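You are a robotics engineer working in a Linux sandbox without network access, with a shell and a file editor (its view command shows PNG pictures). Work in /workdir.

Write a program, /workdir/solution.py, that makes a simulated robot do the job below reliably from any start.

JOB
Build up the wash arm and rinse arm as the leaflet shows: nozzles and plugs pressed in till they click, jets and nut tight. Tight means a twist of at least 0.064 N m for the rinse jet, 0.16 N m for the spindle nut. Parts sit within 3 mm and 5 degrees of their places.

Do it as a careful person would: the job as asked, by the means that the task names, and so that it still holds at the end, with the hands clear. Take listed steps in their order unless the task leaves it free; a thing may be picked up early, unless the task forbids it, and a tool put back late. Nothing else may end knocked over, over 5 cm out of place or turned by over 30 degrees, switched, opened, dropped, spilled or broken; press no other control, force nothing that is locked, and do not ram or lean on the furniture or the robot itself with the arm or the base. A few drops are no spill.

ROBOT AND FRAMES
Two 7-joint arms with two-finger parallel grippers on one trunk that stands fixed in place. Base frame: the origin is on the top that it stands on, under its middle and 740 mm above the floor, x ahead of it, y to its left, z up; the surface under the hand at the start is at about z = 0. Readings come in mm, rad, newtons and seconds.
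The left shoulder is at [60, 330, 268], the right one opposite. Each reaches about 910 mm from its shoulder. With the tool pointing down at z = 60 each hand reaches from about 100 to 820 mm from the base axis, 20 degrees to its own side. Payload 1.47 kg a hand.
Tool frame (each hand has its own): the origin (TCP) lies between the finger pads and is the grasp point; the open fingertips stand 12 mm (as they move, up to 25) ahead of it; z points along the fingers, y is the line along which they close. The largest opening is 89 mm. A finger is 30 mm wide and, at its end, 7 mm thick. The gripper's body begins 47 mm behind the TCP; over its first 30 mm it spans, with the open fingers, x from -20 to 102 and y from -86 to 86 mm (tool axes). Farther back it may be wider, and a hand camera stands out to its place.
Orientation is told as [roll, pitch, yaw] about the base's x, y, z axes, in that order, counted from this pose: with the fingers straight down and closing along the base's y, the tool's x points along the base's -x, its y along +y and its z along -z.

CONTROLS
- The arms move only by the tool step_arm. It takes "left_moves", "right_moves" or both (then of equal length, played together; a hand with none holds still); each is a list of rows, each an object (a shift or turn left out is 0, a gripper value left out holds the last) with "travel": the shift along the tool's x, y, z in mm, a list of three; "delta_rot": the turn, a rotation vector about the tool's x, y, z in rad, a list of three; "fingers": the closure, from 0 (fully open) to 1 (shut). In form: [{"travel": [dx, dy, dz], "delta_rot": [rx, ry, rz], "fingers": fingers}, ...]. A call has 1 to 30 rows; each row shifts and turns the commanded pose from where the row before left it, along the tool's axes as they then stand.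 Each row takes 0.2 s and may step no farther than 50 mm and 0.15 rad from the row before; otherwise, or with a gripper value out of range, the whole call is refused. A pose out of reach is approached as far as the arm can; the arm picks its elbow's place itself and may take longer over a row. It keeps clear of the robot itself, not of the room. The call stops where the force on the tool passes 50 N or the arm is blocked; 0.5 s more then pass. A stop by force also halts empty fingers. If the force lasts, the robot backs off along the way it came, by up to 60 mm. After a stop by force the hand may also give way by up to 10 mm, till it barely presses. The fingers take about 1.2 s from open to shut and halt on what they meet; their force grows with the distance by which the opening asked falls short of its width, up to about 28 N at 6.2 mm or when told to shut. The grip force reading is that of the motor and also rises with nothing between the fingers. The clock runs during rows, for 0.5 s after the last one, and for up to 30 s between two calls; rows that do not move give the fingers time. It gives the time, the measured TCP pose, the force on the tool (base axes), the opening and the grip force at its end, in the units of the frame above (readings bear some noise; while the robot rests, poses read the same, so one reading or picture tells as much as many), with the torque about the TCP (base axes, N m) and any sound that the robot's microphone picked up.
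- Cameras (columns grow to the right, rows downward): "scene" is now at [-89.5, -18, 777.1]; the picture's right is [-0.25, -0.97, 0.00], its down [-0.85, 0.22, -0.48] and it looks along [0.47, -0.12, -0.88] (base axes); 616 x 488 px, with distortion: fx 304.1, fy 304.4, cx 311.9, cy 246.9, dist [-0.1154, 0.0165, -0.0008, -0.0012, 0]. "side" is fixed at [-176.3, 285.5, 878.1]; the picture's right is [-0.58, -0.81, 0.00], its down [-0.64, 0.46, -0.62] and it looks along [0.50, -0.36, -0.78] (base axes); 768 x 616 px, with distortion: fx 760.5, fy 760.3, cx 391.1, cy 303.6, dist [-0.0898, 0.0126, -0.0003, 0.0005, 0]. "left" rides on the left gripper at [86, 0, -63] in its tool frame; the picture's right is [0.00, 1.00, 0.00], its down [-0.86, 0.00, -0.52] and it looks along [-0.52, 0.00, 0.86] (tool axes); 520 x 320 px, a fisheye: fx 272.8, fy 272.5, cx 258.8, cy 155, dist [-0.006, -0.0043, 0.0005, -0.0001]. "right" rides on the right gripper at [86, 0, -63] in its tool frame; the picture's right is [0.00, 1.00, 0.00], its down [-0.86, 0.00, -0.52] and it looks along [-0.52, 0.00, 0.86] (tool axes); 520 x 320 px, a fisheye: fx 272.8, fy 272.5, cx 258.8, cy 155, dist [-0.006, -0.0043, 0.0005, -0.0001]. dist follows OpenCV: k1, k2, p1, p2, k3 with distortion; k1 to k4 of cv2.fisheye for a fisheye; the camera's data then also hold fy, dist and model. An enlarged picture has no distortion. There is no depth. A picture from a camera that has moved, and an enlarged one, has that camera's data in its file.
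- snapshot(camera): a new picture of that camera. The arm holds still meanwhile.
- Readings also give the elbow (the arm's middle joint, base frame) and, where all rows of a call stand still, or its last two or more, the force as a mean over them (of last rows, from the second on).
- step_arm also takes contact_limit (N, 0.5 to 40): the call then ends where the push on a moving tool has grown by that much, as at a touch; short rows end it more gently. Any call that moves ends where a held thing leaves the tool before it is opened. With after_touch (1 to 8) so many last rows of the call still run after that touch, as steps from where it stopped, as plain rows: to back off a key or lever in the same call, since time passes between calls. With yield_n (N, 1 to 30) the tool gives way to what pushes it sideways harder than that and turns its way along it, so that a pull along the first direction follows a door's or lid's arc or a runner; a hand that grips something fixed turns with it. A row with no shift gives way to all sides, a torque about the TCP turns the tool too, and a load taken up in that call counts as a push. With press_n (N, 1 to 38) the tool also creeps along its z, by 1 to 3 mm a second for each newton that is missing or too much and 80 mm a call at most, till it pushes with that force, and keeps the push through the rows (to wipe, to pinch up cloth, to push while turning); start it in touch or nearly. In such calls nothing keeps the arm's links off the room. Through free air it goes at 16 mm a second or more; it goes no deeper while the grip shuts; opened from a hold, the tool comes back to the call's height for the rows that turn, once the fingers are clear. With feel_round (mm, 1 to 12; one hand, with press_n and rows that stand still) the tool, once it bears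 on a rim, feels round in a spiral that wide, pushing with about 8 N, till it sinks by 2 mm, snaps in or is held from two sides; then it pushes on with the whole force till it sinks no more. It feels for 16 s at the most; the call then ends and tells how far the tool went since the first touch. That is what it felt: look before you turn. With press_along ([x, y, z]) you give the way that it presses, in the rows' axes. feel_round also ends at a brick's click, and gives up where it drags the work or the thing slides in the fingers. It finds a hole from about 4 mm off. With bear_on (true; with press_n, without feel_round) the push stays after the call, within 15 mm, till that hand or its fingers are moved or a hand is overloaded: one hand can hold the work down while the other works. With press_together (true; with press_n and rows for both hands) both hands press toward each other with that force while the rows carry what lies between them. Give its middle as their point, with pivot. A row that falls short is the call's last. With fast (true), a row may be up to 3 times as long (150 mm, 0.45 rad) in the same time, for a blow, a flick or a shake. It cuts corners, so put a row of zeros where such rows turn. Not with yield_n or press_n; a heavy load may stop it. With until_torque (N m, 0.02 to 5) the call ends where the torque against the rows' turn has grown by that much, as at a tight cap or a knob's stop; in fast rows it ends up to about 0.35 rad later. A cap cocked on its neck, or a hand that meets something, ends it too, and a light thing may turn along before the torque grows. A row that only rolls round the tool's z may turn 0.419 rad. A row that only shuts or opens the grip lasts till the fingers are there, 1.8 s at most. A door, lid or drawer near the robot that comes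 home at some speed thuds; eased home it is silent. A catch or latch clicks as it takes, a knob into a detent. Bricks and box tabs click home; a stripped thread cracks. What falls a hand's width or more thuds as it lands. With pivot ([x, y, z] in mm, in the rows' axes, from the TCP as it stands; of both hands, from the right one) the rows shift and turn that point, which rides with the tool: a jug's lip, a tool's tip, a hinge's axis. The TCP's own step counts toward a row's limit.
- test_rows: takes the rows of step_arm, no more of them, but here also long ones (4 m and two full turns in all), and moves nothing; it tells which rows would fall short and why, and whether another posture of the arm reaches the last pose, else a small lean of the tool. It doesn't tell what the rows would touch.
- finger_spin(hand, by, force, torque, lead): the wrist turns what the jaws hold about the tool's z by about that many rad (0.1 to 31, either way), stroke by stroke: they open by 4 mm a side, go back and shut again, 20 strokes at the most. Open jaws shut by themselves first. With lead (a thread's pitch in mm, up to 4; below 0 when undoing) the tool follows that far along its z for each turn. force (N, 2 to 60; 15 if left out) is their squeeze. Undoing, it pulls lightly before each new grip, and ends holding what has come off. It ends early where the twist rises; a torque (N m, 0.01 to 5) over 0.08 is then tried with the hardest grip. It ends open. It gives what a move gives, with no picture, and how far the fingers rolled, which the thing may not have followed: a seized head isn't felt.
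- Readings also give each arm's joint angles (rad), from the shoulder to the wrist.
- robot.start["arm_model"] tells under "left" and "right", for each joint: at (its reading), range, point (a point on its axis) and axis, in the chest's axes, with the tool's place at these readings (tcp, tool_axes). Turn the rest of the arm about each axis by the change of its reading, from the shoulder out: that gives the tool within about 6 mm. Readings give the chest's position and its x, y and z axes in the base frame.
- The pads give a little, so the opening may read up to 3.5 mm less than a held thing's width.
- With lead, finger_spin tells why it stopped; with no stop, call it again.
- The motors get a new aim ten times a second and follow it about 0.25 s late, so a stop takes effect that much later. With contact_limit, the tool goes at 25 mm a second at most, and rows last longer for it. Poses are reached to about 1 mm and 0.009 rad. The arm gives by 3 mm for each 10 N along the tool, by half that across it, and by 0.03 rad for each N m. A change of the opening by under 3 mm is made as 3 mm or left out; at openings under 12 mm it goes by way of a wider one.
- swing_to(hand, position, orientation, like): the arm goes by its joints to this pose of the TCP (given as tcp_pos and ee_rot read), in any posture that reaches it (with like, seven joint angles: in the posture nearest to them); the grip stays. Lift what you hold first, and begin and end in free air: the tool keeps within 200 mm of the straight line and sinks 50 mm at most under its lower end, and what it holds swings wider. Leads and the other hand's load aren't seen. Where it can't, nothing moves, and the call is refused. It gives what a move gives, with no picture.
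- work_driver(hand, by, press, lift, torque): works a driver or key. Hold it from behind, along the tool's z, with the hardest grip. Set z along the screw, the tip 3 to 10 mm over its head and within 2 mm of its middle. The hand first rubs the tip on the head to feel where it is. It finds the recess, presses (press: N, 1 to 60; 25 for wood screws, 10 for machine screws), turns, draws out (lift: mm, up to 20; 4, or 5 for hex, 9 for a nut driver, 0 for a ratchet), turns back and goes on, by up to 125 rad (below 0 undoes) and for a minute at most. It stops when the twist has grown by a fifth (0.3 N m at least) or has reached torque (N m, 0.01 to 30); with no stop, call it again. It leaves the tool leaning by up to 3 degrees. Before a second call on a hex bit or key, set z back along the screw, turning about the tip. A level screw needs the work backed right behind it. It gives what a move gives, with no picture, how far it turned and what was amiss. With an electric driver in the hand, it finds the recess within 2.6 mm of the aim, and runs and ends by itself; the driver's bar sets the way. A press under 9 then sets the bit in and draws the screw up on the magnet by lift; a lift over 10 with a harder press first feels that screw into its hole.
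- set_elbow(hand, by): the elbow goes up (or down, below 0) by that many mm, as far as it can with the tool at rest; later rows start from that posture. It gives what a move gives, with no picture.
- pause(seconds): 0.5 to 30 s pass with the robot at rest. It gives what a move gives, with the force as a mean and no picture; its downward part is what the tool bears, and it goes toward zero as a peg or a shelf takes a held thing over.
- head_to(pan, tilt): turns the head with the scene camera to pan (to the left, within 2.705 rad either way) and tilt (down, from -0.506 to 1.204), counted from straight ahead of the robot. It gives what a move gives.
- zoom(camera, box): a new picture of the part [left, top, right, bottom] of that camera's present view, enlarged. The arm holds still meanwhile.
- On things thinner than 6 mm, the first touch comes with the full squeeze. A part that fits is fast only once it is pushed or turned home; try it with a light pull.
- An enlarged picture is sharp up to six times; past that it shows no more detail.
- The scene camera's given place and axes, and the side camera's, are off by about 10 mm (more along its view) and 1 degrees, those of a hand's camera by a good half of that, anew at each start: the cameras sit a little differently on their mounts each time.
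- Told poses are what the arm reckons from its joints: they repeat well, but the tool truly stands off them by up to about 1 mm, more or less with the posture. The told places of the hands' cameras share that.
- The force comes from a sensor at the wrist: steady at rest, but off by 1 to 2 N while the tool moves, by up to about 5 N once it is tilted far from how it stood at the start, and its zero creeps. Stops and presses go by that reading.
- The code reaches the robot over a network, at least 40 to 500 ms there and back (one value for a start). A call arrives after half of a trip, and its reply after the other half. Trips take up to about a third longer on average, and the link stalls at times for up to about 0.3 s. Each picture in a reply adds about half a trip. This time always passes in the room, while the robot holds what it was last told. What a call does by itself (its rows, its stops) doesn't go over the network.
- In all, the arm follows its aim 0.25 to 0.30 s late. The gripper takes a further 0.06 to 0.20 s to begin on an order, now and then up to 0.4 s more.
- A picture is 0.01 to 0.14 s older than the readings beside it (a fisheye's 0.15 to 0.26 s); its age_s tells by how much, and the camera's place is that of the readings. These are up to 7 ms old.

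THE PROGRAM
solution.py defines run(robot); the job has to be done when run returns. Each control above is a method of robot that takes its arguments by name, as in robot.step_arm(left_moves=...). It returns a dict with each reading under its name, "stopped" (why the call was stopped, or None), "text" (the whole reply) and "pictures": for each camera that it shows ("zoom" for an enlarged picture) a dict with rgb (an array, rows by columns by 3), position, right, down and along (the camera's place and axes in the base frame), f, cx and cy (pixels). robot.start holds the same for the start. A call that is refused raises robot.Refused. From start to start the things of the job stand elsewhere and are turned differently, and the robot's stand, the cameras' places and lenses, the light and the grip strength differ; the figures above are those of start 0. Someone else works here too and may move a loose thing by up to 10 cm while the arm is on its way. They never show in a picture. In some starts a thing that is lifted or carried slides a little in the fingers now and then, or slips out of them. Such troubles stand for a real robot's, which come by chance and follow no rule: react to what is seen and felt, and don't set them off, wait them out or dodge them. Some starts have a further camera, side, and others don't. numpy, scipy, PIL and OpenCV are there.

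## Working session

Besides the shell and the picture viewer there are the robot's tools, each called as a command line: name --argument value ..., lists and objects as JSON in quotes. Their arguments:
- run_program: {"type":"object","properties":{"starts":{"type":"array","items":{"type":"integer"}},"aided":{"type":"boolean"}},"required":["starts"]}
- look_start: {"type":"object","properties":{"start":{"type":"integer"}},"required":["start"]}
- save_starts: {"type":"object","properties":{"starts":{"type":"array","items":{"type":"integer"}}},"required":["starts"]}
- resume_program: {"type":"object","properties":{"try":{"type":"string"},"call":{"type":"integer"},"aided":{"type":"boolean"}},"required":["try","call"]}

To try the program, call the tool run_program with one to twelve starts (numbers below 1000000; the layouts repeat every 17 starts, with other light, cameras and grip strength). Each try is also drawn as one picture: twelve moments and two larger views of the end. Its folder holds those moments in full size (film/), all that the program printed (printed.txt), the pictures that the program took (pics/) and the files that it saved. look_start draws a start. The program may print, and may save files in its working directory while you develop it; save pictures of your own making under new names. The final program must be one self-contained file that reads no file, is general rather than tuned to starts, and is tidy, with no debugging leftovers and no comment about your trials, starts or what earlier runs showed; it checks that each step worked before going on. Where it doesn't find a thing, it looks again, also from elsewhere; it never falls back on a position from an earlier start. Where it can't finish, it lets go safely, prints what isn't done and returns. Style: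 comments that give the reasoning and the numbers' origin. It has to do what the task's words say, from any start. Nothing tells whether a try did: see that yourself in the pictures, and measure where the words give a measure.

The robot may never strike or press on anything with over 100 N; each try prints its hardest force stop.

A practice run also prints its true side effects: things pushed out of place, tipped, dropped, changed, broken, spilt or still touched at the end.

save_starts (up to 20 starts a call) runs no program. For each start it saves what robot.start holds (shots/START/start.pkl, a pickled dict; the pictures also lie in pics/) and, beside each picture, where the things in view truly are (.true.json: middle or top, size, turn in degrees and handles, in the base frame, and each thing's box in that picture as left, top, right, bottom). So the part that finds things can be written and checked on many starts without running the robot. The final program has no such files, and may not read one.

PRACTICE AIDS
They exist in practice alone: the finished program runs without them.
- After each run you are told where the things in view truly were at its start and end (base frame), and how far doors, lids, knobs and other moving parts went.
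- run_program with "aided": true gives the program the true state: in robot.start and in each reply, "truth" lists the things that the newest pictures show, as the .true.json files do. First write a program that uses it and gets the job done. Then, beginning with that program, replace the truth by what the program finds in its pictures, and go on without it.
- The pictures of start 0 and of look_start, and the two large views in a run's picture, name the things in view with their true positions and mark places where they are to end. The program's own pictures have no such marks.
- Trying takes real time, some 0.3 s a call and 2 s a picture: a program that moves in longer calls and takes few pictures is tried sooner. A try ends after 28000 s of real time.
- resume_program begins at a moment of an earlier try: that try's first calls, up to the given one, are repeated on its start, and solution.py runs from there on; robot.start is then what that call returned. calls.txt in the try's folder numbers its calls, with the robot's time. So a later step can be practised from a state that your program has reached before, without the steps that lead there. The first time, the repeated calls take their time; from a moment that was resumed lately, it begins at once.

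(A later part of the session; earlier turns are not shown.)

```bash
cd /workdir && cat src/75_handling.py
```

```text
# ---------------------------------------------------------------- handling

SPINDLE_TOP, SHOULDER_TOP = 146.4, 132.4        # the spindle is 8 mm thick between these heights, and 12 mm below
GIVE = np.array([0.15, 0.15, 0.3])              # mm for each newton, of a tool that points down
PITCH_OF_THREAD = 1.25                          # M8


class Hands:
    """Takes, carries and fits parts, and checks each of these steps."""

    def __init__(self, rig, eyes, scene, planner):
        self.rig, self.eyes, self.scene, self.planner = rig, eyes, scene, planner
        self.grip = dict.fromkeys(HANDS)        # the grasp that each hand has shut on

    def confirm(self, hand, part, firmness, target=None, least=0.45):
        """Looks at a part from where the hand is, and gives its pose."""
        picture = self.eyes.shoot(hand, part.pose.p if target is None else target, min(part.kind.radius, 60) + 16)
        pose, share = self.scene.refit([picture], part, firmness)
        if share < least:
            part.close = False
            raise Trouble(f"the {part.kind.name} isn't where it should be")
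        return pose

    def take(self, grasp):
        """Shuts a hand on a part, after a last look from just above it."""
        rig, hand, part = self.rig, grasp.hand, grasp.part
        print('take', hand, part, 'lean', np.degrees(angle_between(grasp.tool().z, -UP)).round(), (grasp.way.pitch, round(grasp.way.tilt), grasp.width), 'spot', grasp.hold.local(grasp.way.middle), grasp.opening, round(grasp.cost, 2))  #DEV
        rig.fingers(hand, grasp.opening)
        rig.go(hand, rig.space(hand).above(grasp.approach()), grasp.approach(), grasp.tool())
        if part in self.scene.bars():   # on the spindle it can swing and see-saw; the two arms' reckonings differ a little
            firmness = stiffness([0.8, 0.8, 0.2], [0.01, 0.03, 0.05], part.pose.R)
        else:                           # one picture can't tell height from distance, so the height is kept
            firmness = stiffness([2, 2, 0.05], [0.005, 0.005, 0.05])
        part.move(self.confirm(hand, part, firmness, grasp.tool()([0, 0, 20])))

        tool, approach = grasp.tool(), grasp.approach()
        down = unit(tool.p - approach.p)
        # The arm's reckoning may be 1 mm off; where the pads have to go right down to the table, they feel for it.
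        to_table = not apart(tool(hand_skin(grasp.opening)), self.scene.fixtures, PAD_GAP + 0.8)
        touched = rig.move(hand, [approach], 5, contact_limit=8)
        if not touched:
            rig.settle(hand, approach)
            touched = rig.feel(hand, down, 22 + 2.5 * to_table, [22], step=2)
        short = (tool.p - rig.pose(hand).p) @ down
        if touched and short > 2:
            part.close = False
            raise Trouble(f"the fingers met something beside the {part.kind.name}")
        rig.settle(hand, tool + down * -(short + 0.5) * touched)
        print('  touched', touched, to_table, round(short, 2), rig.pose(hand).p - tool.p)  #DEV
        self.grip[hand] = grasp
        # Rubber goes oval in a full grip, and the seal has to stay round to pass over its boss.
        rig.fingers(hand, grasp.width - 5 if part.kind is SEAL else 0)
        rig.rest(hand, 1)
        print('  grip', rig.opening(hand), grasp.width, rig.state[hand + '_gripper_force'], rig.force(hand))  #DEV
        if not -7 < rig.opening(hand) - grasp.width < 2:
            part.close = False
            raise Trouble(f"the fingers didn't shut on the {part.kind.name}")

    def back_out(self, hand):
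        across = self.rig.pose(hand).y
        self.rig.shift(hand, unit(UP - (UP @ across) * across) * 20, 5)
        self.rig.rise(hand)

    def let_go(self, hand):
        grasp, self.grip[hand], self.rig.load[hand] = self.grip[hand], None, NO_BALLS
        self.rig.fingers(hand, grasp.opening)
        self.back_out(hand)

    def pick(self, grasp):
        rig, hand, part = self.rig, grasp.hand, grasp.part
        rig.park(OTHER[hand])
        self.take(grasp)
        self.scene.loose.remove(part)
        skin = np.concatenate([solid.skin(4) for solid in part.solids()])
        for other in self.scene.loose:      # what leaned on it will now lie differently
            other.close &= apart(skin, other.solids(), 1.5)
        rig.load[hand] = grasp.load()
        rig.shift(hand, UP * 14, 3)
        rig.rise(hand)

    def held(self, grasp):
        """The part where the hand now holds it."""
        return Part(grasp.part.kind, self.rig.pose(grasp.hand) * grasp.hold.inverse(), close=True)

    def carry(self, grasp, goal):
        """Brings a part over its goal, and looks at it there, as it may have slid or turned between the pads.
        Gives the picture, and whether the part can be made out in it."""
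        rig, hand, kind = self.rig, grasp.hand, grasp.part.kind
        rig.go(hand, rig.space(hand).above(goal * grasp.hold), goal * grasp.hold, step=25 if kind in ARMS else 45)
        if rig.opening(hand) < grasp.width - 7:
            raise Dropped(f"the {kind.name} has left the fingers")
        tool, start = rig.pose(hand), self.held(grasp).pose
        picture = self.eyes.shoot(hand, start.p - 12 * UP, min(kind.radius, 50) + 32)
        views = [(picture, picture.hidden)]
        pose, share, _ = fit(views, kind.features, start, stiffness([0.7, 0.2, 0.7], [0.003, 0.03, 0.003], tool.R), (3, 2, 1.2, 0.8))
        print('  in hand', (pose.p - start.p) @ tool.R, np.degrees(turn_of(pose.R @ start.R.T)) @ tool.R, round(share, 2), 'w', rig.opening(hand), 'pic', picture.index)  #DEV
        LOG[picture.index]['held'] = (kind.name, start.p, start.R)  #DEV
        if share < (0.5 if kind is SEAL else 0.75):     # the squeezed seal never fits well
            starts = [start.turned(turn(tool.y * angle), start.p) + -drop * UP for angle in (0, -0.2, 0.2) for drop in (0, 4, 8)]
            fits = [fit(views, kind.features, start, stiffness([3, 0.2, 3], [0.003, 0.15, 0.003], tool.R), (5, 3, 2, 1.2, 0.8)) for start in starts]
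            pose, share, _ = max([(pose, share + 0.05, None)] + fits, key=lambda entry: entry[1])
            print('  slid?', (pose.p - start.p) @ tool.R, np.degrees(turn_of(pose.R @ start.R.T)) @ tool.R, round(share, 2))  #DEV
        if share > 0.5 and (norm(pose.p - start.p) > (3.5 if kind is SEAL else 1.8) or norm(turn_of(pose.R @ start.R.T)) > 0.035):
            grasp.hold = pose.inverse() * tool
            rig.load[hand] = grasp.load()
        return picture, share > 0.5

    def height(self, grasp, goal):
        return self.rig.pose(grasp.hand).p[2] - (goal * grasp.hold).p[2]

    def lower(self, grasp, goal, to, wary=(), limit=3.0):
        """Lowers a part till it is `to` mm above its goal, or touches. Gives whether it touched."""
        height = self.height(grasp, goal)
        if height < to + 0.5:
            return False
        self.rig.settle(grasp.hand, goal * grasp.hold + height * UP)
        touched = self.rig.feel(grasp.hand, -UP, height - to, [height - at for at in wary], limit=limit)
        print('  lower', round(height, 1), '->', round(to, 1), touched, self.rig.pose(grasp.hand).p - (goal * grasp.hold).p, self.rig.force(grasp.hand))  #DEV
        return touched

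    def put_down(self, grasp, goal):
        part = grasp.part
        print('put down at', goal.p)  #DEV
        self.carry(grasp, goal)
        if not self.lower(grasp, goal, 8):
            self.lower(grasp, goal, -6, [3, -3])
        part.pose, part.close = goal, not grasp.way.tilt        # one that lies may roll
        self.scene.loose.append(part)
        self.let_go(grasp.hand)
        if part.close:
            part.pose = self.confirm(grasp.hand, part, stiffness([2, 2, 0.05], [0.005, 0.005, 0.1]))

    def relocate(self, grasp, goal):
        self.pick(grasp)
        self.put_down(grasp, goal)

    def centre(self, grasp, goal):
        """Touches the spindle with a part's bore from four sides, and gives the goal that is centred on it."""
        rig, hand, kind = self.rig, grasp.hand, grasp.part.kind
        middle = rig.pose(hand)
        across = unit(level(middle.y))
        for way in (across, np.cross(UP, across)):
            ends = []
            for side in (1, -1):
                if not rig.feel(hand, side * way, kind.bore - 4, step=1, limit=2.0):
                    raise Trouble(f"the {kind.name} isn't round the spindle")
                ends.append((rig.pose(hand).p - middle.p) @ way)
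            middle = middle + np.mean(ends) * way
            print('  centre', np.round(ends, 2), 'off', middle.p - (goal * grasp.hold).p)  #DEV
            rig.settle(hand, middle)
        return goal + level(middle.p - (goal * grasp.hold).p)

    def thread(self, grasp, goal):
        """Lowers a part over the spindle on to its seat. Most have only half a millimetre of play on it, so they are
        centred on its thin end. The bush's chamfer may have to push the wash arm's hub aside, which takes about 10 N."""
        kind = grasp.part.kind
        top, shoulder = np.array([SPINDLE_TOP, SHOULDER_TOP]) + kind.middle - goal.p[2]
        narrow = kind.bore < 14
        steps, limit = {SEAL: ([8], 3), WASH_ARM: ([], 3), BUSH: ([shoulder, 20], 20)}.get(kind, ([shoulder], 10))
        if self.lower(grasp, goal, top + 6) or self.lower(grasp, goal, top - 7, [top], 3 + 2 * narrow):
            raise Trouble(f"the {kind.name} doesn't go over the spindle's end")
        for attempt in range(3):
            if narrow or attempt:
                goal = self.centre(grasp, goal)
            if not self.lower(grasp, goal, 4, steps, limit):
                break
            self.rig.shift(grasp.hand, 3 * UP)
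        if kind is WASH_ARM and self.height(grasp, goal) < 6:
            goal = self.centre(grasp, goal)
        self.lower(grasp, goal, -5, [3, -3], min(limit, 8))
        if self.height(grasp, goal) > 2.5:
            raise Trouble(f"the {kind.name} doesn't go down the spindle")

    def steady(self, hand, bar, reach, axes):
        """Holds a fitted arm by one end, and brings it level and into line with some axes: free, it see-saws under 2 N."""
        grasp = next(self.planner.on_bar(hand, bar, reach), None)
        if not grasp:
            raise NoWay(f"the {hand} hand can't hold the {bar.kind.name}")
        self.take(grasp)
        twist, start = turn_of(axes @ bar.pose.R.T), self.rig.pose(hand)
        print('  swivel', np.degrees(twist))  #DEV
        if norm(twist) > 0.012:
            arc = [start.turned(turn(share * twist), bar.pose.p) for share in np.linspace(0, 1, 2 + int(norm(twist) / 0.04))]
            if self.rig.move(hand, arc[1:], 14, contact_limit=15):
                raise Trouble(f"the {bar.kind.name} doesn't turn freely")
            bar.move(Pose(bar.pose.p, axes))
            self.scene.update_work()

    def find_hole(self, hand):
        reply = self.rig.call("step_arm", **{hand + "_moves": [STILL] * 2}, press_n=8, feel_round=4)
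        print('  feel_round', [l for l in reply['text'].splitlines() if not l.startswith(('left_', 'right_', 'chest', 'head pan', 'time_s')) and 'joints allow' not in l])  #DEV

    def press(self, hand, reach, zero, level_at):
        """Presses on the wash arm till a click, and gives whether one came. The other hand holds the arm's far end:
        it goes down by as much as it gives way, so the arm stays level. Both yield to forces sideways."""
        rig, holder = self.rig, OTHER[hand]

        def pushes():
            return {h: rig.force(h) - zero[h] for h in HANDS}

        for _ in range(24):
            push = pushes()
            print('   press', rig.pose(hand).p, push[hand], round(rig.pose(holder).p[2] - level_at, 1), push[holder])  #DEV
            if "snap" in rig.heard or push[hand][2] > 40:
                break
            step = 2.5 if push[hand][2] < 30 else 1.2
            sink = rig.pose(holder).p[2] - level_at + 0.5 * step * abs(reach) / 178
            rig.shift_both({hand: 0.1 * level(push[hand]) - step * UP, holder: 0.1 * level(push[holder]) - sink * UP})
        for _ in range(4):
            push = pushes()
            print('   relax', push[hand], push[holder])  #DEV
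            if max(abs(force[2]) for force in push.values()) < 3:
                break
            rig.shift_both({h: GIVE * push[h] * [0.5, 0.5, 1.1] for h in HANDS})
        return "snap" in rig.heard

    def press_in(self, grasp, goal, reach):
        """Presses a nozzle or plug into the wash arm. Its stem is 10 mm long."""
        rig, hand, kind = self.rig, grasp.hand, grasp.part.kind
        touched = self.lower(grasp, goal, 15)
        rig.rest(hand)
        zero, level_at, rig.heard = {h: rig.force(h) for h in HANDS}, rig.pose(OTHER[hand]).p[2], ""
        if not touched:
            self.lower(grasp, goal, 0, [10, 4])
        if self.height(grasp, goal) > 7:
            self.find_hole(hand)
        if self.press(hand, reach, zero, level_at):
            return
        if self.height(grasp, goal) < 7:        # it is in its hole but has slid in the pads, so the shut fingertips go on
            rig.fingers(hand, grasp.opening)
            rig.shift(hand, 30 * UP, 5)
            rig.fingers(hand, 0)
            if rig.feel(hand, -UP, 24, step=1.5) and self.press(hand, reach, zero, level_at):
                return
        raise Trouble(f"the {kind.name} didn't click")

    def screw_in(self, grasp, goal, lead_in, entry, torque):
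        """Sets a jet or the nut on its thread, which begins `lead_in` above its seat, and turns it tight.
        At `entry` above the seat, it would stand on the rim."""
        rig, hand, kind = self.rig, grasp.hand, grasp.part.kind
        if not self.lower(grasp, goal, entry + 5):
            self.lower(grasp, goal, 0, [entry, lead_in])
        if self.height(grasp, goal) > (entry + lead_in) / 2:
            self.find_hole(hand)
            print('   after', (rig.pose(hand).p - (goal * grasp.hold).p), rig.force(hand))  #DEV
        turned = 0.0
        while turned < 2 * np.pi * (lead_in + 3) / PITCH_OF_THREAD:
            reply = rig.call("finger_spin", hand=hand, by=24, force=15, torque=torque, lead=PITCH_OF_THREAD)
            turned += reply["fingers rolled"]
            print('   spin', reply["fingers rolled"], reply.get('strokes'), (rig.pose(hand).p - (goal * grasp.hold).p))  #DEV
            if reply["stopped"]:
                break
        if "rose to the torque" not in (reply["stopped"] or ""):
            raise Trouble(f"the {kind.name} didn't come tight")
```

```bash
cd /workdir && cat src/80_job.py; cat dev/r_full.py dev/ck.py dev/resume.sh dev/tr.sh dev/off.py
```

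```text
# ---------------------------------------------------------------- the job

HOLD_AT = {WASH_ARM: 178, RINSE_ARM: 102}       # the wash arm is held at its end, the rinse arm between its jets


class Seat:
    """Where a part belongs: on the manifold's axis with its lower end at `height`, or in the arm's hole at `reach`."""

    def __init__(self, scene, kind, height, bar=None, reach=0.0):
        self.scene, self.kind, self.height, self.bar, self.reach = scene, kind, height, bar, reach
        self.pad_gap = 3.0 if bar is WASH_ARM else 1.5      # a part that is pressed in may slide a little in the pads
        self.hold_at = -np.sign(reach) * (135 if abs(reach) == 70 else HOLD_AT.get(bar, 0))     # keeps the hands apart
        self.part, self.done = None, False                  # a part may lie on it without being home

    @property
    def base(self):
        return next(part for part in self.scene.built if part.kind is self.bar) if self.bar else self.scene.manifold

    def pose(self):
        if self.bar:
            return self.base.pose * Pose([self.reach, 0, self.kind.middle + self.height])
        return Pose(level(self.base.pose.p) + UP * (self.height + self.kind.middle), self.scene.home(self.kind))

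    def goals(self):
        return [self.pose() * Pose([0, 0, 0], about_z(a)) for a in np.radians(range(0, 360, 180 if self.kind in ARMS else 30))]

    def hands(self, nearer_first):
        """Each hand fills the wash arm's holes on its own side, while the other holds the other end."""
        return [HANDS[self.reach < 0]] if self.bar is WASH_ARM else nearer_first

    def grips(self, held):
        """Whether a part is so far into its hole that it may be fast there."""
        offset = held.pose.p - self.pose().p
        return (self.bar or self.kind is NUT) and norm(level(offset)) < 6 and offset[2] < (7 if self.bar is WASH_ARM else 3)

    def put(self, part, pose):
        """Notes that a part now lies on it."""
        self.clear()
        self.part, part.pose, part.close = part, pose, True
        self.base.carried.append(part)
        self.scene.built.append(part)
        self.scene.update_work()

    def clear(self):
        if self.part:
            self.base.carried.remove(self.part)
            self.scene.built.remove(self.part)
        self.part = None

    def look(self):
        """Finds out whether a part lies on it, or has stopped short of it: in the hole, or on a step of the spindle."""
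        self.clear()
        pose = self.pose()
        steps = (0, 4, 8) if self.bar else {0, 8, 20 * (self.kind is BUSH), max(SHOULDER_TOP - self.height, 0)}
        pictures = self.scene.views(pose.p + max(steps) / 2 * UP, min(self.kind.radius, 80) + 20 + max(steps) / 2, 200, self.base)
        fits = [fit([(picture, picture.hidden) for picture in pictures], self.kind.features, pose + step * UP,
                    stiffness([2, 2, 3], [0.05, 0.05, 0.3]), (5, 3, 2, 1.2, 0.8)) for step in steps]
        pose, share, _ = max(fits, key=lambda entry: entry[1])
        print('  on seat?', pose.p - self.pose().p, share, 'pic', pictures[0].index)  #DEV
        if share > 0.55:
            self.put(Part(self.kind, pose), pose)

    def __str__(self):
        return self.kind.name + (f" at {self.reach:+.0f} mm" if self.bar else "")


class Job:
    def __init__(self, robot):
        self.rig = Rig(robot)
        self.eyes = Eyes(self.rig)
        self.scene = scene = Scene(self.rig, self.eyes)
        self.planner = Planner(self.rig, scene)
        self.hands = Hands(self.rig, self.eyes, scene, self.planner)
        # The leaflet's order. Heights on the spindle add up the parts' own; in the arms they count from the hub's middle.
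        # The inner jets come first, so that the hand that holds the arm is never near the one that turns.
        self.seats = ([Seat(scene, kind, height) for kind, height in ((SEAL, 39), (THRUST, 48), (WASH_ARM, 56), (BUSH, 60))]
                      + [Seat(scene, NOZZLE, -3, WASH_ARM, reach) for reach in (60, 100, 140, -60, -100, -140)]
                      + [Seat(scene, PLUG, -3, WASH_ARM, reach) for reach in (-180, 180)]
                      + [Seat(scene, SPACER, 91), Seat(scene, RINSE_ARM, 107)]
                      + [Seat(scene, JET, -0.5, RINSE_ARM, reach) for reach in (70, -70, 135, -135)]
                      + [Seat(scene, TOP_WASHER, 125), Seat(scene, NUT, 133)])

    def set_up(self):
        self.eyes.find_bench()
        for hand in HANDS:
            self.rig.park(hand)
        self.eyes.calibrate()
        self.scene.fixtures = [solid.moved(self.eyes.bench) for solid in (*RACKS.values(), *RESTS, MAT, TABLE)]
        self.scene.survey()

    def candidates(self, kind, seat):
        """The loose parts of a kind, the handiest first."""
        def cost(part):
            room = min([norm(part.pose.p - other.pose.p) for other in self.scene.loose if other is not part] + [60])
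            return (part.tilt() > 30) - 0.5 * part.close - room / 60 - 2 * min(part.share, 0.6) + norm(part.pose.p - seat.pose().p) / 600

        return sorted((part for part in self.scene.loose if part.kind is kind), key=cost)

    def blocker(self, part, plan):
        """The first thing to move so that `plan`, told which parts to disregard, finds a way."""
        skin = np.concatenate([solid.skin(8) for solid in part.solids()])
        others = [other for other in self.scene.loose if other is not part and not apart(skin, other.solids(), 110)]
        others.sort(key=lambda other: min(solid.distance(skin).min() for solid in other.solids()))
        return next((others[count] for count in range(min(len(others), 4)) if plan(others[:count + 1])), None)

    def improve(self, part, wish, useful=lambda part: True, depth=2):
        """One step toward having a part upright at a free and useful spot. Gives whether there was one to take."""
        if not part.close:
            try:
                self.scene.measure(part)
                return True
            except NoWay:
                pass
        elif plan := self.planner.better_place(part, wish, useful):
            self.hands.relocate(*plan)
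            return True
        other = depth and self.blocker(part, lambda without: self.planner.better_place(part, wish, useful, without))
        print('blocker of', part, ':', other)  #DEV
        return bool(other) and self.improve(other, other.pose.p, depth=depth - 1)

    def turn_bar(self, bar, axes):
        """Turns a fitted arm about the spindle by one of its ends, the one nearer to the robot first."""
        for side in sorted((1, -1), key=lambda side: side * (bar.pose.x[0] + axes[0, 0])):
            reach = side * HOLD_AT[bar.kind]
            for hand in self.scene.hands_for(bar.pose([reach, 0, 0])):
                if next(self.planner.on_bar(hand, bar, reach), None):
                    self.rig.park(OTHER[hand])
                    self.hands.steady(hand, bar, reach, axes)
                    self.hands.let_go(hand)
                    return True
        return False

    def uncover(self, part):
        """Turns a fitted arm away from a part that has come to lie under it or close beside it."""
        for bar in self.scene.bars():
            along, across, _ = bar.pose.local(part.pose.p)
            if abs(across) < 60 and abs(along) < bar.kind.radius + 60:
                return self.turn_bar(bar, about_z(-0.6 * np.sign(along * across)) @ bar.pose.R)
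        return False

    def fetch(self, seat):
        """A grasp with which a part can go on the seat. Parts are sought, measured, stood up and moved as that needs."""
        ways, search = self.planner.ways_to(seat), self.scene.search(seat.kind)
        for _ in range(20):
            candidates = self.candidates(seat.kind, seat)
            for part in candidates:
                def useful(moved):
                    return self.planner.can_take(moved, ways, seat.hands(self.scene.hands_for(moved.pose.p)), part)

                if part.close and (grasp := self.planner.to_seat(part, seat)):
                    return grasp
                if self.improve(part, (part.pose.p + seat.pose().p) / 2, useful):
                    break
            else:
                if not any(self.uncover(part) for part in candidates) and not next(search, False):
                    break
        raise Trouble(f"no {seat.kind.name} is to be had")

    def clear_under(self, zone):
        """Moves the parts that an arm would hang over."""
        stuck = []
        for _ in range(30):
            under = [part for part in self.scene.loose if part.kind in SMALL_KINDS and part not in stuck
                     and (np.abs(self.scene.manifold.pose.local(part.pose.p)[:2]) < zone - 4).all()]
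            if not under:
                return
            if not self.improve(under[0], under[0].pose.p):
                stuck.append(under[0])

    def bring(self, seat):
        """Brings a part over its seat. Gives the grasp and the part's goal."""
        rig, scene, hands = self.rig, self.scene, self.hands
        if seat.kind in ARMS:
            self.clear_under(WASH_ZONE if seat.kind is WASH_ARM else RINSE_ZONE)
        grasp = self.fetch(seat)
        hands.pick(grasp)
        if seat.bar:
            try:        # the part waits low where it is, unless the hand is then in the other's way
                hands.steady(OTHER[grasp.hand], seat.base, seat.hold_at, scene.home(seat.bar))
            except NoWay:
                if hands.grip[OTHER[grasp.hand]]:
                    raise
                rig.park(grasp.hand)
                hands.steady(OTHER[grasp.hand], seat.base, seat.hold_at, scene.home(seat.bar))
        goals = self.planner.placings(grasp, seat.goals(), alone=False)
        if not goals:
            raise NoWay(f"the {grasp.hand} hand doesn't reach the seat")
        spin = seat.pose().inverse() * goals[0]
        picture, seen = hands.carry(grasp, goals[0])
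        if not seen or not self.planner.placings(grasp, goals[:1], alone=False):
            raise Trouble(f"the {seat.kind.name} has slid in the fingers")
        # The seat is measured again by the hand that will fit the part, as the two arms' reckonings differ.
        pose, share = scene.refit([picture], seat.base, stiffness([1.5, 1.5, 0.01], [0.001, 0.001, 0.01]), held=[hands.held(grasp)])
        if share > 0.45:
            seat.base.move(pose)
        elif share > 0:
            raise Trouble(f"the {seat.base.kind.name} isn't where it was")
        return grasp, seat.pose() * spin

    def take_in_place(self, seat):
        """Takes hold of a part that lies on its seat without being home. Gives the grasp and the part's goal."""
        grasp = self.planner.to_seat(seat.part, seat)
        if not grasp:
            raise NoWay(f"neither hand can take the {seat.kind.name} where it is")
        if seat.bar:
            self.rig.park(grasp.hand)
            self.hands.steady(OTHER[grasp.hand], seat.base, seat.hold_at, self.scene.home(seat.bar))
        else:
            self.rig.park(OTHER[grasp.hand])
        self.hands.take(grasp)
        pose = seat.part.pose
        if not seat.bar and seat.kind is not NUT:
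            self.rig.shift(grasp.hand, 3 * UP)
        return grasp, Pose([*pose.p[:2], seat.pose().p[2]], seat.pose().R if seat.kind in ARMS else shortest_turn(pose.z, UP) @ pose.R)

    def mount(self, seat):
        hands, kind = self.hands, seat.kind
        grasp, goal = self.take_in_place(seat) if seat.part else self.bring(seat)
        if seat.bar is WASH_ARM:
            hands.press_in(grasp, goal, seat.reach)
        elif kind is JET:
            hands.screw_in(grasp, goal, 4.5, 8.5, 0.14)
        elif kind is NUT:
            hands.screw_in(grasp, goal, 8.2, 13, 0.3)
        else:
            hands.thread(grasp, goal)
        seat.put(grasp.part, seat.pose() if kind in ARMS else Pose(seat.pose().p, goal.R))
        hands.let_go(grasp.hand)
        hands.confirm(grasp.hand, seat.part, stiffness([1, 1, 1], [0.03, 0.03, 0.5 if kind is NUT else 0.03]), least=0.35)
        seat.done = True
        if seat.bar:
            hands.let_go(OTHER[grasp.hand])

    def line_up(self):
        """Turning the nut may take the arms along, so at the end they are brought back into line."""
        for _ in range(3):
            self.scene.survey()
            off = [bar for bar in self.scene.bars() if angle_between(bar.pose.x, self.scene.home(bar.kind)[:, 0]) > np.radians(1.5)]
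            if not off:
                return
            for bar in off[::-1]:
                self.turn_bar(bar, self.scene.home(bar.kind))
        raise Trouble("the arms don't stay in line")

    def free_hands(self, seat, dropped):
        """Lets go of what is fitted or stuck, and puts a carried part down."""
        rig, scene, hands = self.rig, self.scene, self.hands
        carried = None
        for hand in sorted(HANDS, key=lambda h: bool(hands.grip[h] and hands.grip[h].part in scene.bars())):
            grasp = hands.grip[hand]
            if not grasp:
                hands.back_out(hand)
            elif (dropped or grasp.part in scene.loose + scene.built or abs(rig.opening(hand) - grasp.width) > 7
                  or seat and seat.grips(hands.held(grasp))):
                hands.let_go(hand)
            else:
                carried = grasp
                rig.rise(hand)
        if carried:
            rig.park(OTHER[carried.hand])
            hands.put_down(carried, self.planner.put_aside(carried, carried.part.pose.p, bool) or carried.part.pose)

    def recover(self, seat, trouble):
        """Frees the hands and finds out how things stand."""
        was_there = seat and (seat.part or any(norm(level(self.rig.pose(hand).p - seat.pose().p)) < 70 for hand in HANDS))
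        for _ in range(4):
            try:
                self.free_hands(seat, isinstance(trouble, Dropped))
                if was_there and not seat.done:
                    seat.look()
                return self.scene.survey() if self.scene.fixtures else None
            except Trouble as another:
                print('  in recovery:', repr(another))  #DEV
                trouble = another

    def persist(self, step, seat=None, attempts=8):
        """Does a step, and after trouble tries it again. Gives whether it worked."""
        for attempt in range(attempts):
            self.planner.whim = 1.5 * (attempt > 1)
            try:
                step(seat) if seat else step()
                return True
            except Trouble as trouble:
                print(f"{seat or step.__name__}: {trouble}")
                print('TROUBLE', seat, repr(trouble), ckpt(self, f't{CALLS[0]}'))  #DEV
                self.recover(seat, trouble)
                if seat and seat.done:
                    return True
        return False

    def run(self):
        if self.persist(self.set_up, attempts=3):
            for seat in self.seats:
                print('=====', seat, 't', round(self.rig.state['time_s']), 'real', round(time.time() - T0), 'cpu', round(time.process_time()), ckpt(self, CALLS[0]))  #DEV
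                if not self.persist(self.mount, seat):
                    break
        left = [str(seat) for seat in self.seats if not seat.done]
        if not left and not self.persist(self.line_up, attempts=3):
            left = ["lining up the arms"]
        print("Not done: " + ", ".join(left) if left else "The wash arm and the rinse arm are built up.")
def run(robot):
    job = Job(robot)
    try:
        job.run()
    except Exception as e:
        say(traceback.format_exc()); print('FAIL', repr(e)); ckpt(job, 'fail')
    say('END t', job.rig.state['time_s'], 'real', round(time.time() - T0), 'cpu', round(time.process_time()))
    save_log()

import pickle, io
def _names(): return {id(v): k for k, v in globals().items() if isinstance(v, (type, Kind, Solid)) and not k.startswith('_') and k.isidentifier() and (isinstance(v, type) and v.__module__ == Pose.__module__ or k.isupper())}
def ckpt(job, name):
    names = _names()
    class P(pickle.Pickler):
        def persistent_id(s, o): return 'robot' if o is job.rig.robot else names.get(id(o))
    state = job.rig.state; job.rig.state = {k: v for k, v in state.items() if k not in ('pictures', 'truth', 'arm_model')}
    with open(f'ck_{name}.pkl', 'wb') as f: P(f).dump(job)
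    job.rig.state = state
def unpack(data, robot):
    class U(pickle.Unpickler):
        def persistent_load(s, k): return robot if k == 'robot' else globals()[k]
    return U(io.BytesIO(data)).load()
#!/bin/bash
# dev/resume.sh run ckpt bodyfile : builds solution.py that unpacks the checkpoint into `job` and runs the body
cd /workdir && { echo "import base64"; echo "CK = '$(base64 -w0 runs/$1/ck_$2.pkl)'"; echo "def run(robot):"; echo "    job = unpack(base64.b64decode(CK), robot); CALLS[0] = $2; rig, scene, hands = job.rig, job.scene, job.hands"; echo "    if not hasattr(rig, 'axes'): rig.axes = {h: rig.pose(h).R for h in HANDS}"; echo "    try:"; sed 's/^/        /' $3; echo "    except Exception as e:"; echo "        say(traceback.format_exc()); print('FAIL', repr(e)); ckpt(job, 'fail')"; echo "    save_log()"; } > /tmp/runfile.py && dev/build.sh /tmp/runfile.py
#!/bin/bash
# dev/tr.sh run [from-call [to-call]]
awk -v a=${2:-0} -v b=${3:-99999} '/^\[[0-9]+\]/{n=substr($1,2,length($1)-2)+0} n>=a && n<=b' /workdir/runs/$1/trace.txt | grep -v '^  File\|^    \|Traceback\|^$\|as was asked' | sed -E 's/ +/ /g; s/\[ /[/g; s/ \]/]/g' | cut -c1-${W:-200}
# offline helpers: exec(open('/workdir/dev/off.py').read())
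import glob,pickle,sys,time,json
sys.path.insert(0,'/workdir/dev')
from mos import mosaic
exec(''.join(open(f).read() for f in sorted(glob.glob('/workdir/src/*.py'))))
np.set_printoptions(precision=2,suppress=True,linewidth=170)
class Log:
    def __init__(s,run):
        s.dir=glob.glob(f'/workdir/runs/{run}')[0]; s.L=pickle.load(open(s.dir+'/log.pkl','rb'))
        s.files=sorted(glob.glob(s.dir+'/pics/*_zoom.png'),key=lambda f:int(f.split('/')[-1].split('_')[0]))[-len(s.L):]
        s.bench=Pose(*s.L[-1]['bench'])
    def __getitem__(s,i):
        e=s.L[i]; raw=cv2.imread(s.files[i])[...,::-1]
        p=Picture(cv2.GaussianBlur(raw.astype(np.float32),(0,0),0.9)/e['white'].astype(np.float32),Pose(*e['pose']),e['f'],e['centre'])
        p.hidden=cv2.imdecode(e['hidden'],0); p.meta=e; p.index=i; return p
    def pano(s,k=1):
        i=[j for j,e in enumerate(s.L) if e['name']=='scene'][1+6*k:7+6*k]
        return overhead([s[j] for j in i],s.bench.p+[-280,-630,0],s.bench.p+[260,620,0],1.4)
def bgr(p,gain=1.0): return (p.rgb[...,::-1]*gain).clip(0,255).astype(np.uint8).copy()
def truth(start): return json.load(open(f'/workdir/shots/{start%17}/pics/000_scene.true.json'))['things']
class Stub: pass
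def draw(p,parts,gain=1.3,im=None,text=True):
    im=bgr(p,gain) if im is None else im
    for a in parts:
        for f in a.kind.features:
            if f.facing and f.facing*(unit(p.pose.p-a.pose.p)@a.pose.z)<0.2: continue
            X,n=outline(p,f,a.pose,3)
            for u,v in p.project(X).round().astype(int):
                if 0<=u<im.shape[1] and 0<=v<im.shape[0]: im[v,u]=(255,0,255)
        u,v=p.project(a.pose.p).astype(int)
        if text: cv2.putText(im,f'{a.kind.name.split()[-1][:3]} {a.tilt():.0f} {a.share:.2f}',(u-25,v-int(min(a.kind.radius,25)*p.scale(a.pose.p))-2),0,0.4,(0,255,255),1)
    return im
def scene_of(L):
    e=Stub(); e.bench=L.bench; e.bounds=lambda:Eyes.bounds(e); S=Scene(None,e); S.fixtures=[x.moved(L.bench) for x in (*RACKS.values(), *RESTS, MAT, TABLE)]; return S
exec(open('/workdir/dev/ck.py').read())
def load(run,name):
    return unpack(open(glob.glob(f'/workdir/runs/{run}/ck_{name}.pkl')[0],'rb').read(),None)
def why(job,part,ways):
    P=job.planner; G=list(P.grasps(part,ways)); print('geometric',len(G),[(g.way.pitch,round(g.way.tilt),round(np.degrees(angle_between(g.tool().z,-UP)))) for g in G][:14])
    for h in HANDS:
        for g in G[:6]:
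            sp=job.rig.space(h,hand_balls(g.opening),alone=True); q=postures(h,g.tool()); n0=len(q)
            q=q[(np.abs(q[:, 0]) < 2.6) & (np.abs(q[:, 2]) < 2.4) & (q[:, 3] > 0.55)]
            c=sp.clearance(q,True) if len(q) else [-99]; hov=sp.above(g.approach())
            print(h,n0,len(q),'best clear %.0f'%np.max(c),q[np.argmax(c)] if len(q) else '', 'hover',hov.p-g.tool().p,'entry',sp.entry([hov,g.approach(),g.tool()],job.rig.joints(h))[1])
```

```bash
cd /workdir && ls runs | tail; dev/tr.sh 029_start5 | head -80; cat runs/029_start5/printed.txt | head -30
```

```text
026_start2
026_start5
027_start0
027_start2
027_start5
028_start0
029_start0
029_start2
029_start5
029_start9
[28] left [3.76 -4.38 0.6 -0.16 1.08 1.07 6.86 0.4 -0.15] 0.07109887492141453 6 [0.95 1.01 1.03]
[50] right [-7.08 0.29 10.11 -0.53 -0.24 0.35 3.26 9.25 -0.31] 0.09196428358791309 6 [0.96 0.95 0.92]
[54] bench [369.88 50.24 0.] 0.0002611581745060043 0.013935839349755952
[60] head [-12.49 4.09 -8.63] [1.34 1.24 -0.25] 0.6849166685859266 [1.02 1.05 1.03]
[66] survey manifold[369.5 50.4 0.] t0 a0 s0.81? [wash[494.1 150. 31.] t1 a90 s0.92?, rinse[225.3 157.5 18.6] t2 a103 s0.87?, seal[332.6 184.2 12.] t0 a0 s0.94?, spacer[254. -64.6 16.] t0 a0 s0.92?, n
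[72] refit manifold[369.5 50.4 0.] t0 a0 s0.81? by [0.14 -0.08 -0.] [0.09 0.05 -0.29] 0.81 pic 25
[72] ===== seal ring t 112 real 92 cpu 10 None
[78] inspect [332.64 184.22 12.] [seal[332.7 183.9 12.2] t0 a0 s0.96]
[78] take left seal[332.7 183.9 12.2] t0 a0 s0.96 lean 48.0 (-48, 0, 54) spot [-13. -0. 20.74] 66 3.17
[82] refit seal[332.7 183.9 12.2] t0 a0 s0.96 by [-0.1 -0.03 -0.04] [0.04 -0.09 -0.6] 0.98 pic 29
[84] touched False False 0.79 [0.24 0.12 0.79]
[86] grip 49.0 54 0.8 [0.28 -0.23 1.06]
[91] in hand [-1.59 -0.01 1.48] [-0.01 1.94 -0.01] 0.6 w 49.0 pic 30
[91] refit manifold[369.6 50.3 -0.] t0 a-0 s0.81 by [0.2 0.42 0.] [0. -0. 0.07] 0.98 pic 30
[92] lower 150.1 -> 113.4 False [0.01 -0.43 112.46] [-0.1 -0.2 0.]
[93] lower 112.5 -> 100.4 False [0.21 -0.53 100.46] [0.4 0.1 0.2]
[94] lower 100.5 -> 4 False [0.61 -0.73 3.66] [0. 0. 0.]
[96] lower 3.7 -> -5 True [0.31 -0.23 2.86] [0.4 -1.6 0.5]
[96] TROUBLE seal ring Trouble("the seal ring doesn't go down the spindle") None
[97] in recovery: Dropped('stopped in row 7 (left hand): the held thing left the tool; the commanded pose is now the measured one')
[106] on seat? [-0.04 -0.4 -0.2] 0.6325313072691099 pic 31
<run_path>.Trouble: the seal ring doesn't go down the spindle
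During handling of the above exception, another exception occurred:
AttributeError: 'Picture' object has no attribute 'index'
[114] END t 177.7 real 166 cpu 13
seal ring: the seal ring doesn't go down the spindle
FAIL AttributeError("'Picture' object has no attribute 'index'")
```

```bash
cd /workdir && dev/tr.sh 029_start9 | head -70
```

```text
[29] left [-2.18 -5.69 -4.69 1.11 0.53 0.33 3.87 9. -1.75] 0.0673230910767586 6 [1.08 1.04 0.98]
[50] right [2.01 8.15 -5.45 0.77 -0.12 -0.47 -2.88 1.5 -1.58] 0.08162970990184082 6 [1.09 1.01 0.94]
[54] bench [369.95 -0.2 0.] -0.00013896584053108008 -0.01954737136759377
[60] head [-6.39 16.5 9.23] [1.04 2.13 0.97] 0.6899781394133377 [1.06 1.05 1.02]
[66] survey manifold[369.3 0.1 0.] t0 a0 s0.80? [wash[493.6 99.6 31.2] t1 a90 s0.90?, rinse[185. -74.9 15.9] t4 a60 s0.82?, spacer[437.1 -122.3 16.] t0 a0 s0.92?, seal[314.6 124.9 12.] t0 a-0 s0.92?, 
[72] refit manifold[369.3 0.1 0.] t0 a0 s0.80? by [0.83 -0.48 0.] [-0.09 -0.18 -0.41] 0.79 pic 25
[72] ===== seal ring t 85 real 80 cpu 11 None
[78] inspect [314.61 124.93 12.] [seal[314.8 124.5 11.9] t0 a0 s0.96]
[78] take left seal[314.8 124.5 11.9] t0 a0 s0.96 lean 48.0 (-48, 0, 54) spot [-13. -0. 20.74] 66 3.02
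[85] refit seal[314.8 124.5 11.9] t0 a0 s0.96 by [0.56 0.27 -0.05] [-0.12 0.08 -0.52] 0.96 pic 29
[88] touched False False 0.28 [-0.01 -0.39 0.28]
[90] grip 49.7 54 1.6 [-0.05 0.47 2.15]
[95] in hand [-1.31 -0.08 1.26] [0.01 0.55 0.01] 0.64 w 49.7 pic 30
[95] refit manifold[370.2 -0.4 0.] t0 a-0 s0.79 by [0.1 0.09 -0.] [-0. -0. -0.07] 0.99 pic 30
[96] lower 149.3 -> 113.4 False [-0.22 -0.24 113.66] [-0.5 -0.3 0.3]
[97] lower 113.7 -> 100.4 False [-0.22 -0.54 100.26] [-0.4 -0.4 0.6]
[98] lower 100.3 -> 4 True [-0.62 -0.54 6.56] [-0.1 0.3 0.6]
[101] centre [12.3 -11.59] off [-1.25 -0.57 10.16]
[105] centre [10.35 -12.91] off [-0.29 0.27 10.16]
[107] lower 9.7 -> 4 True [0.56 -0.41 6.66] [-0.7 0.1 0.5]
[110] centre [11.72 -11.73] off [-0.63 -0.41 10.16]
[115] centre [10.99 -12.29] off [-0.14 0.02 10.16]
[117] lower 10.3 -> 4 True [0.51 -0.03 6.56] [-0.5 -0.1 1.]
[119] lower 9.6 -> -5 True [0.01 -0.23 -0.04] [-0.5 0.2 1.]
[124] refit seal[370.3 -0.3 43.] t0 a-0 s0.96 by [-0.09 -0.38 -0.6] [-0.12 0.62 -0.02] 0.94 pic 31
[124] ===== thrust washer t 183 real 196 cpu 12 None
[133] inspect [404.77 124.87 12.] [thrust[405.1 124.6 11.7] t0 a-0 s0.96]
[133] take left thrust[405.1 124.6 11.7] t0 a-0 s0.96 lean 40.0 (-40, 0, 46) spot [-13. 0. 21.86] 58 2.86
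[139] refit thrust[405.1 124.6 11.7] t0 a-0 s0.96 by [0.06 0.48 -0.] [-0.03 0.01 0.17] 0.99 pic 34
[143] touched False False -0.51 [-0.07 -0.07 -0.51]
[145] grip 0.0 46 22.7 [0.72 -0.29 -0.06]
[145] TROUBLE thrust washer Trouble("the fingers didn't shut on the thrust washer") None
<run_path>.Trouble: the fingers didn't shut on the thrust washer
During handling of the above exception, another exception occurred:
AttributeError: 'Picture' object has no attribute 'index'
[157] END t 220.6 real 231 cpu 14
```

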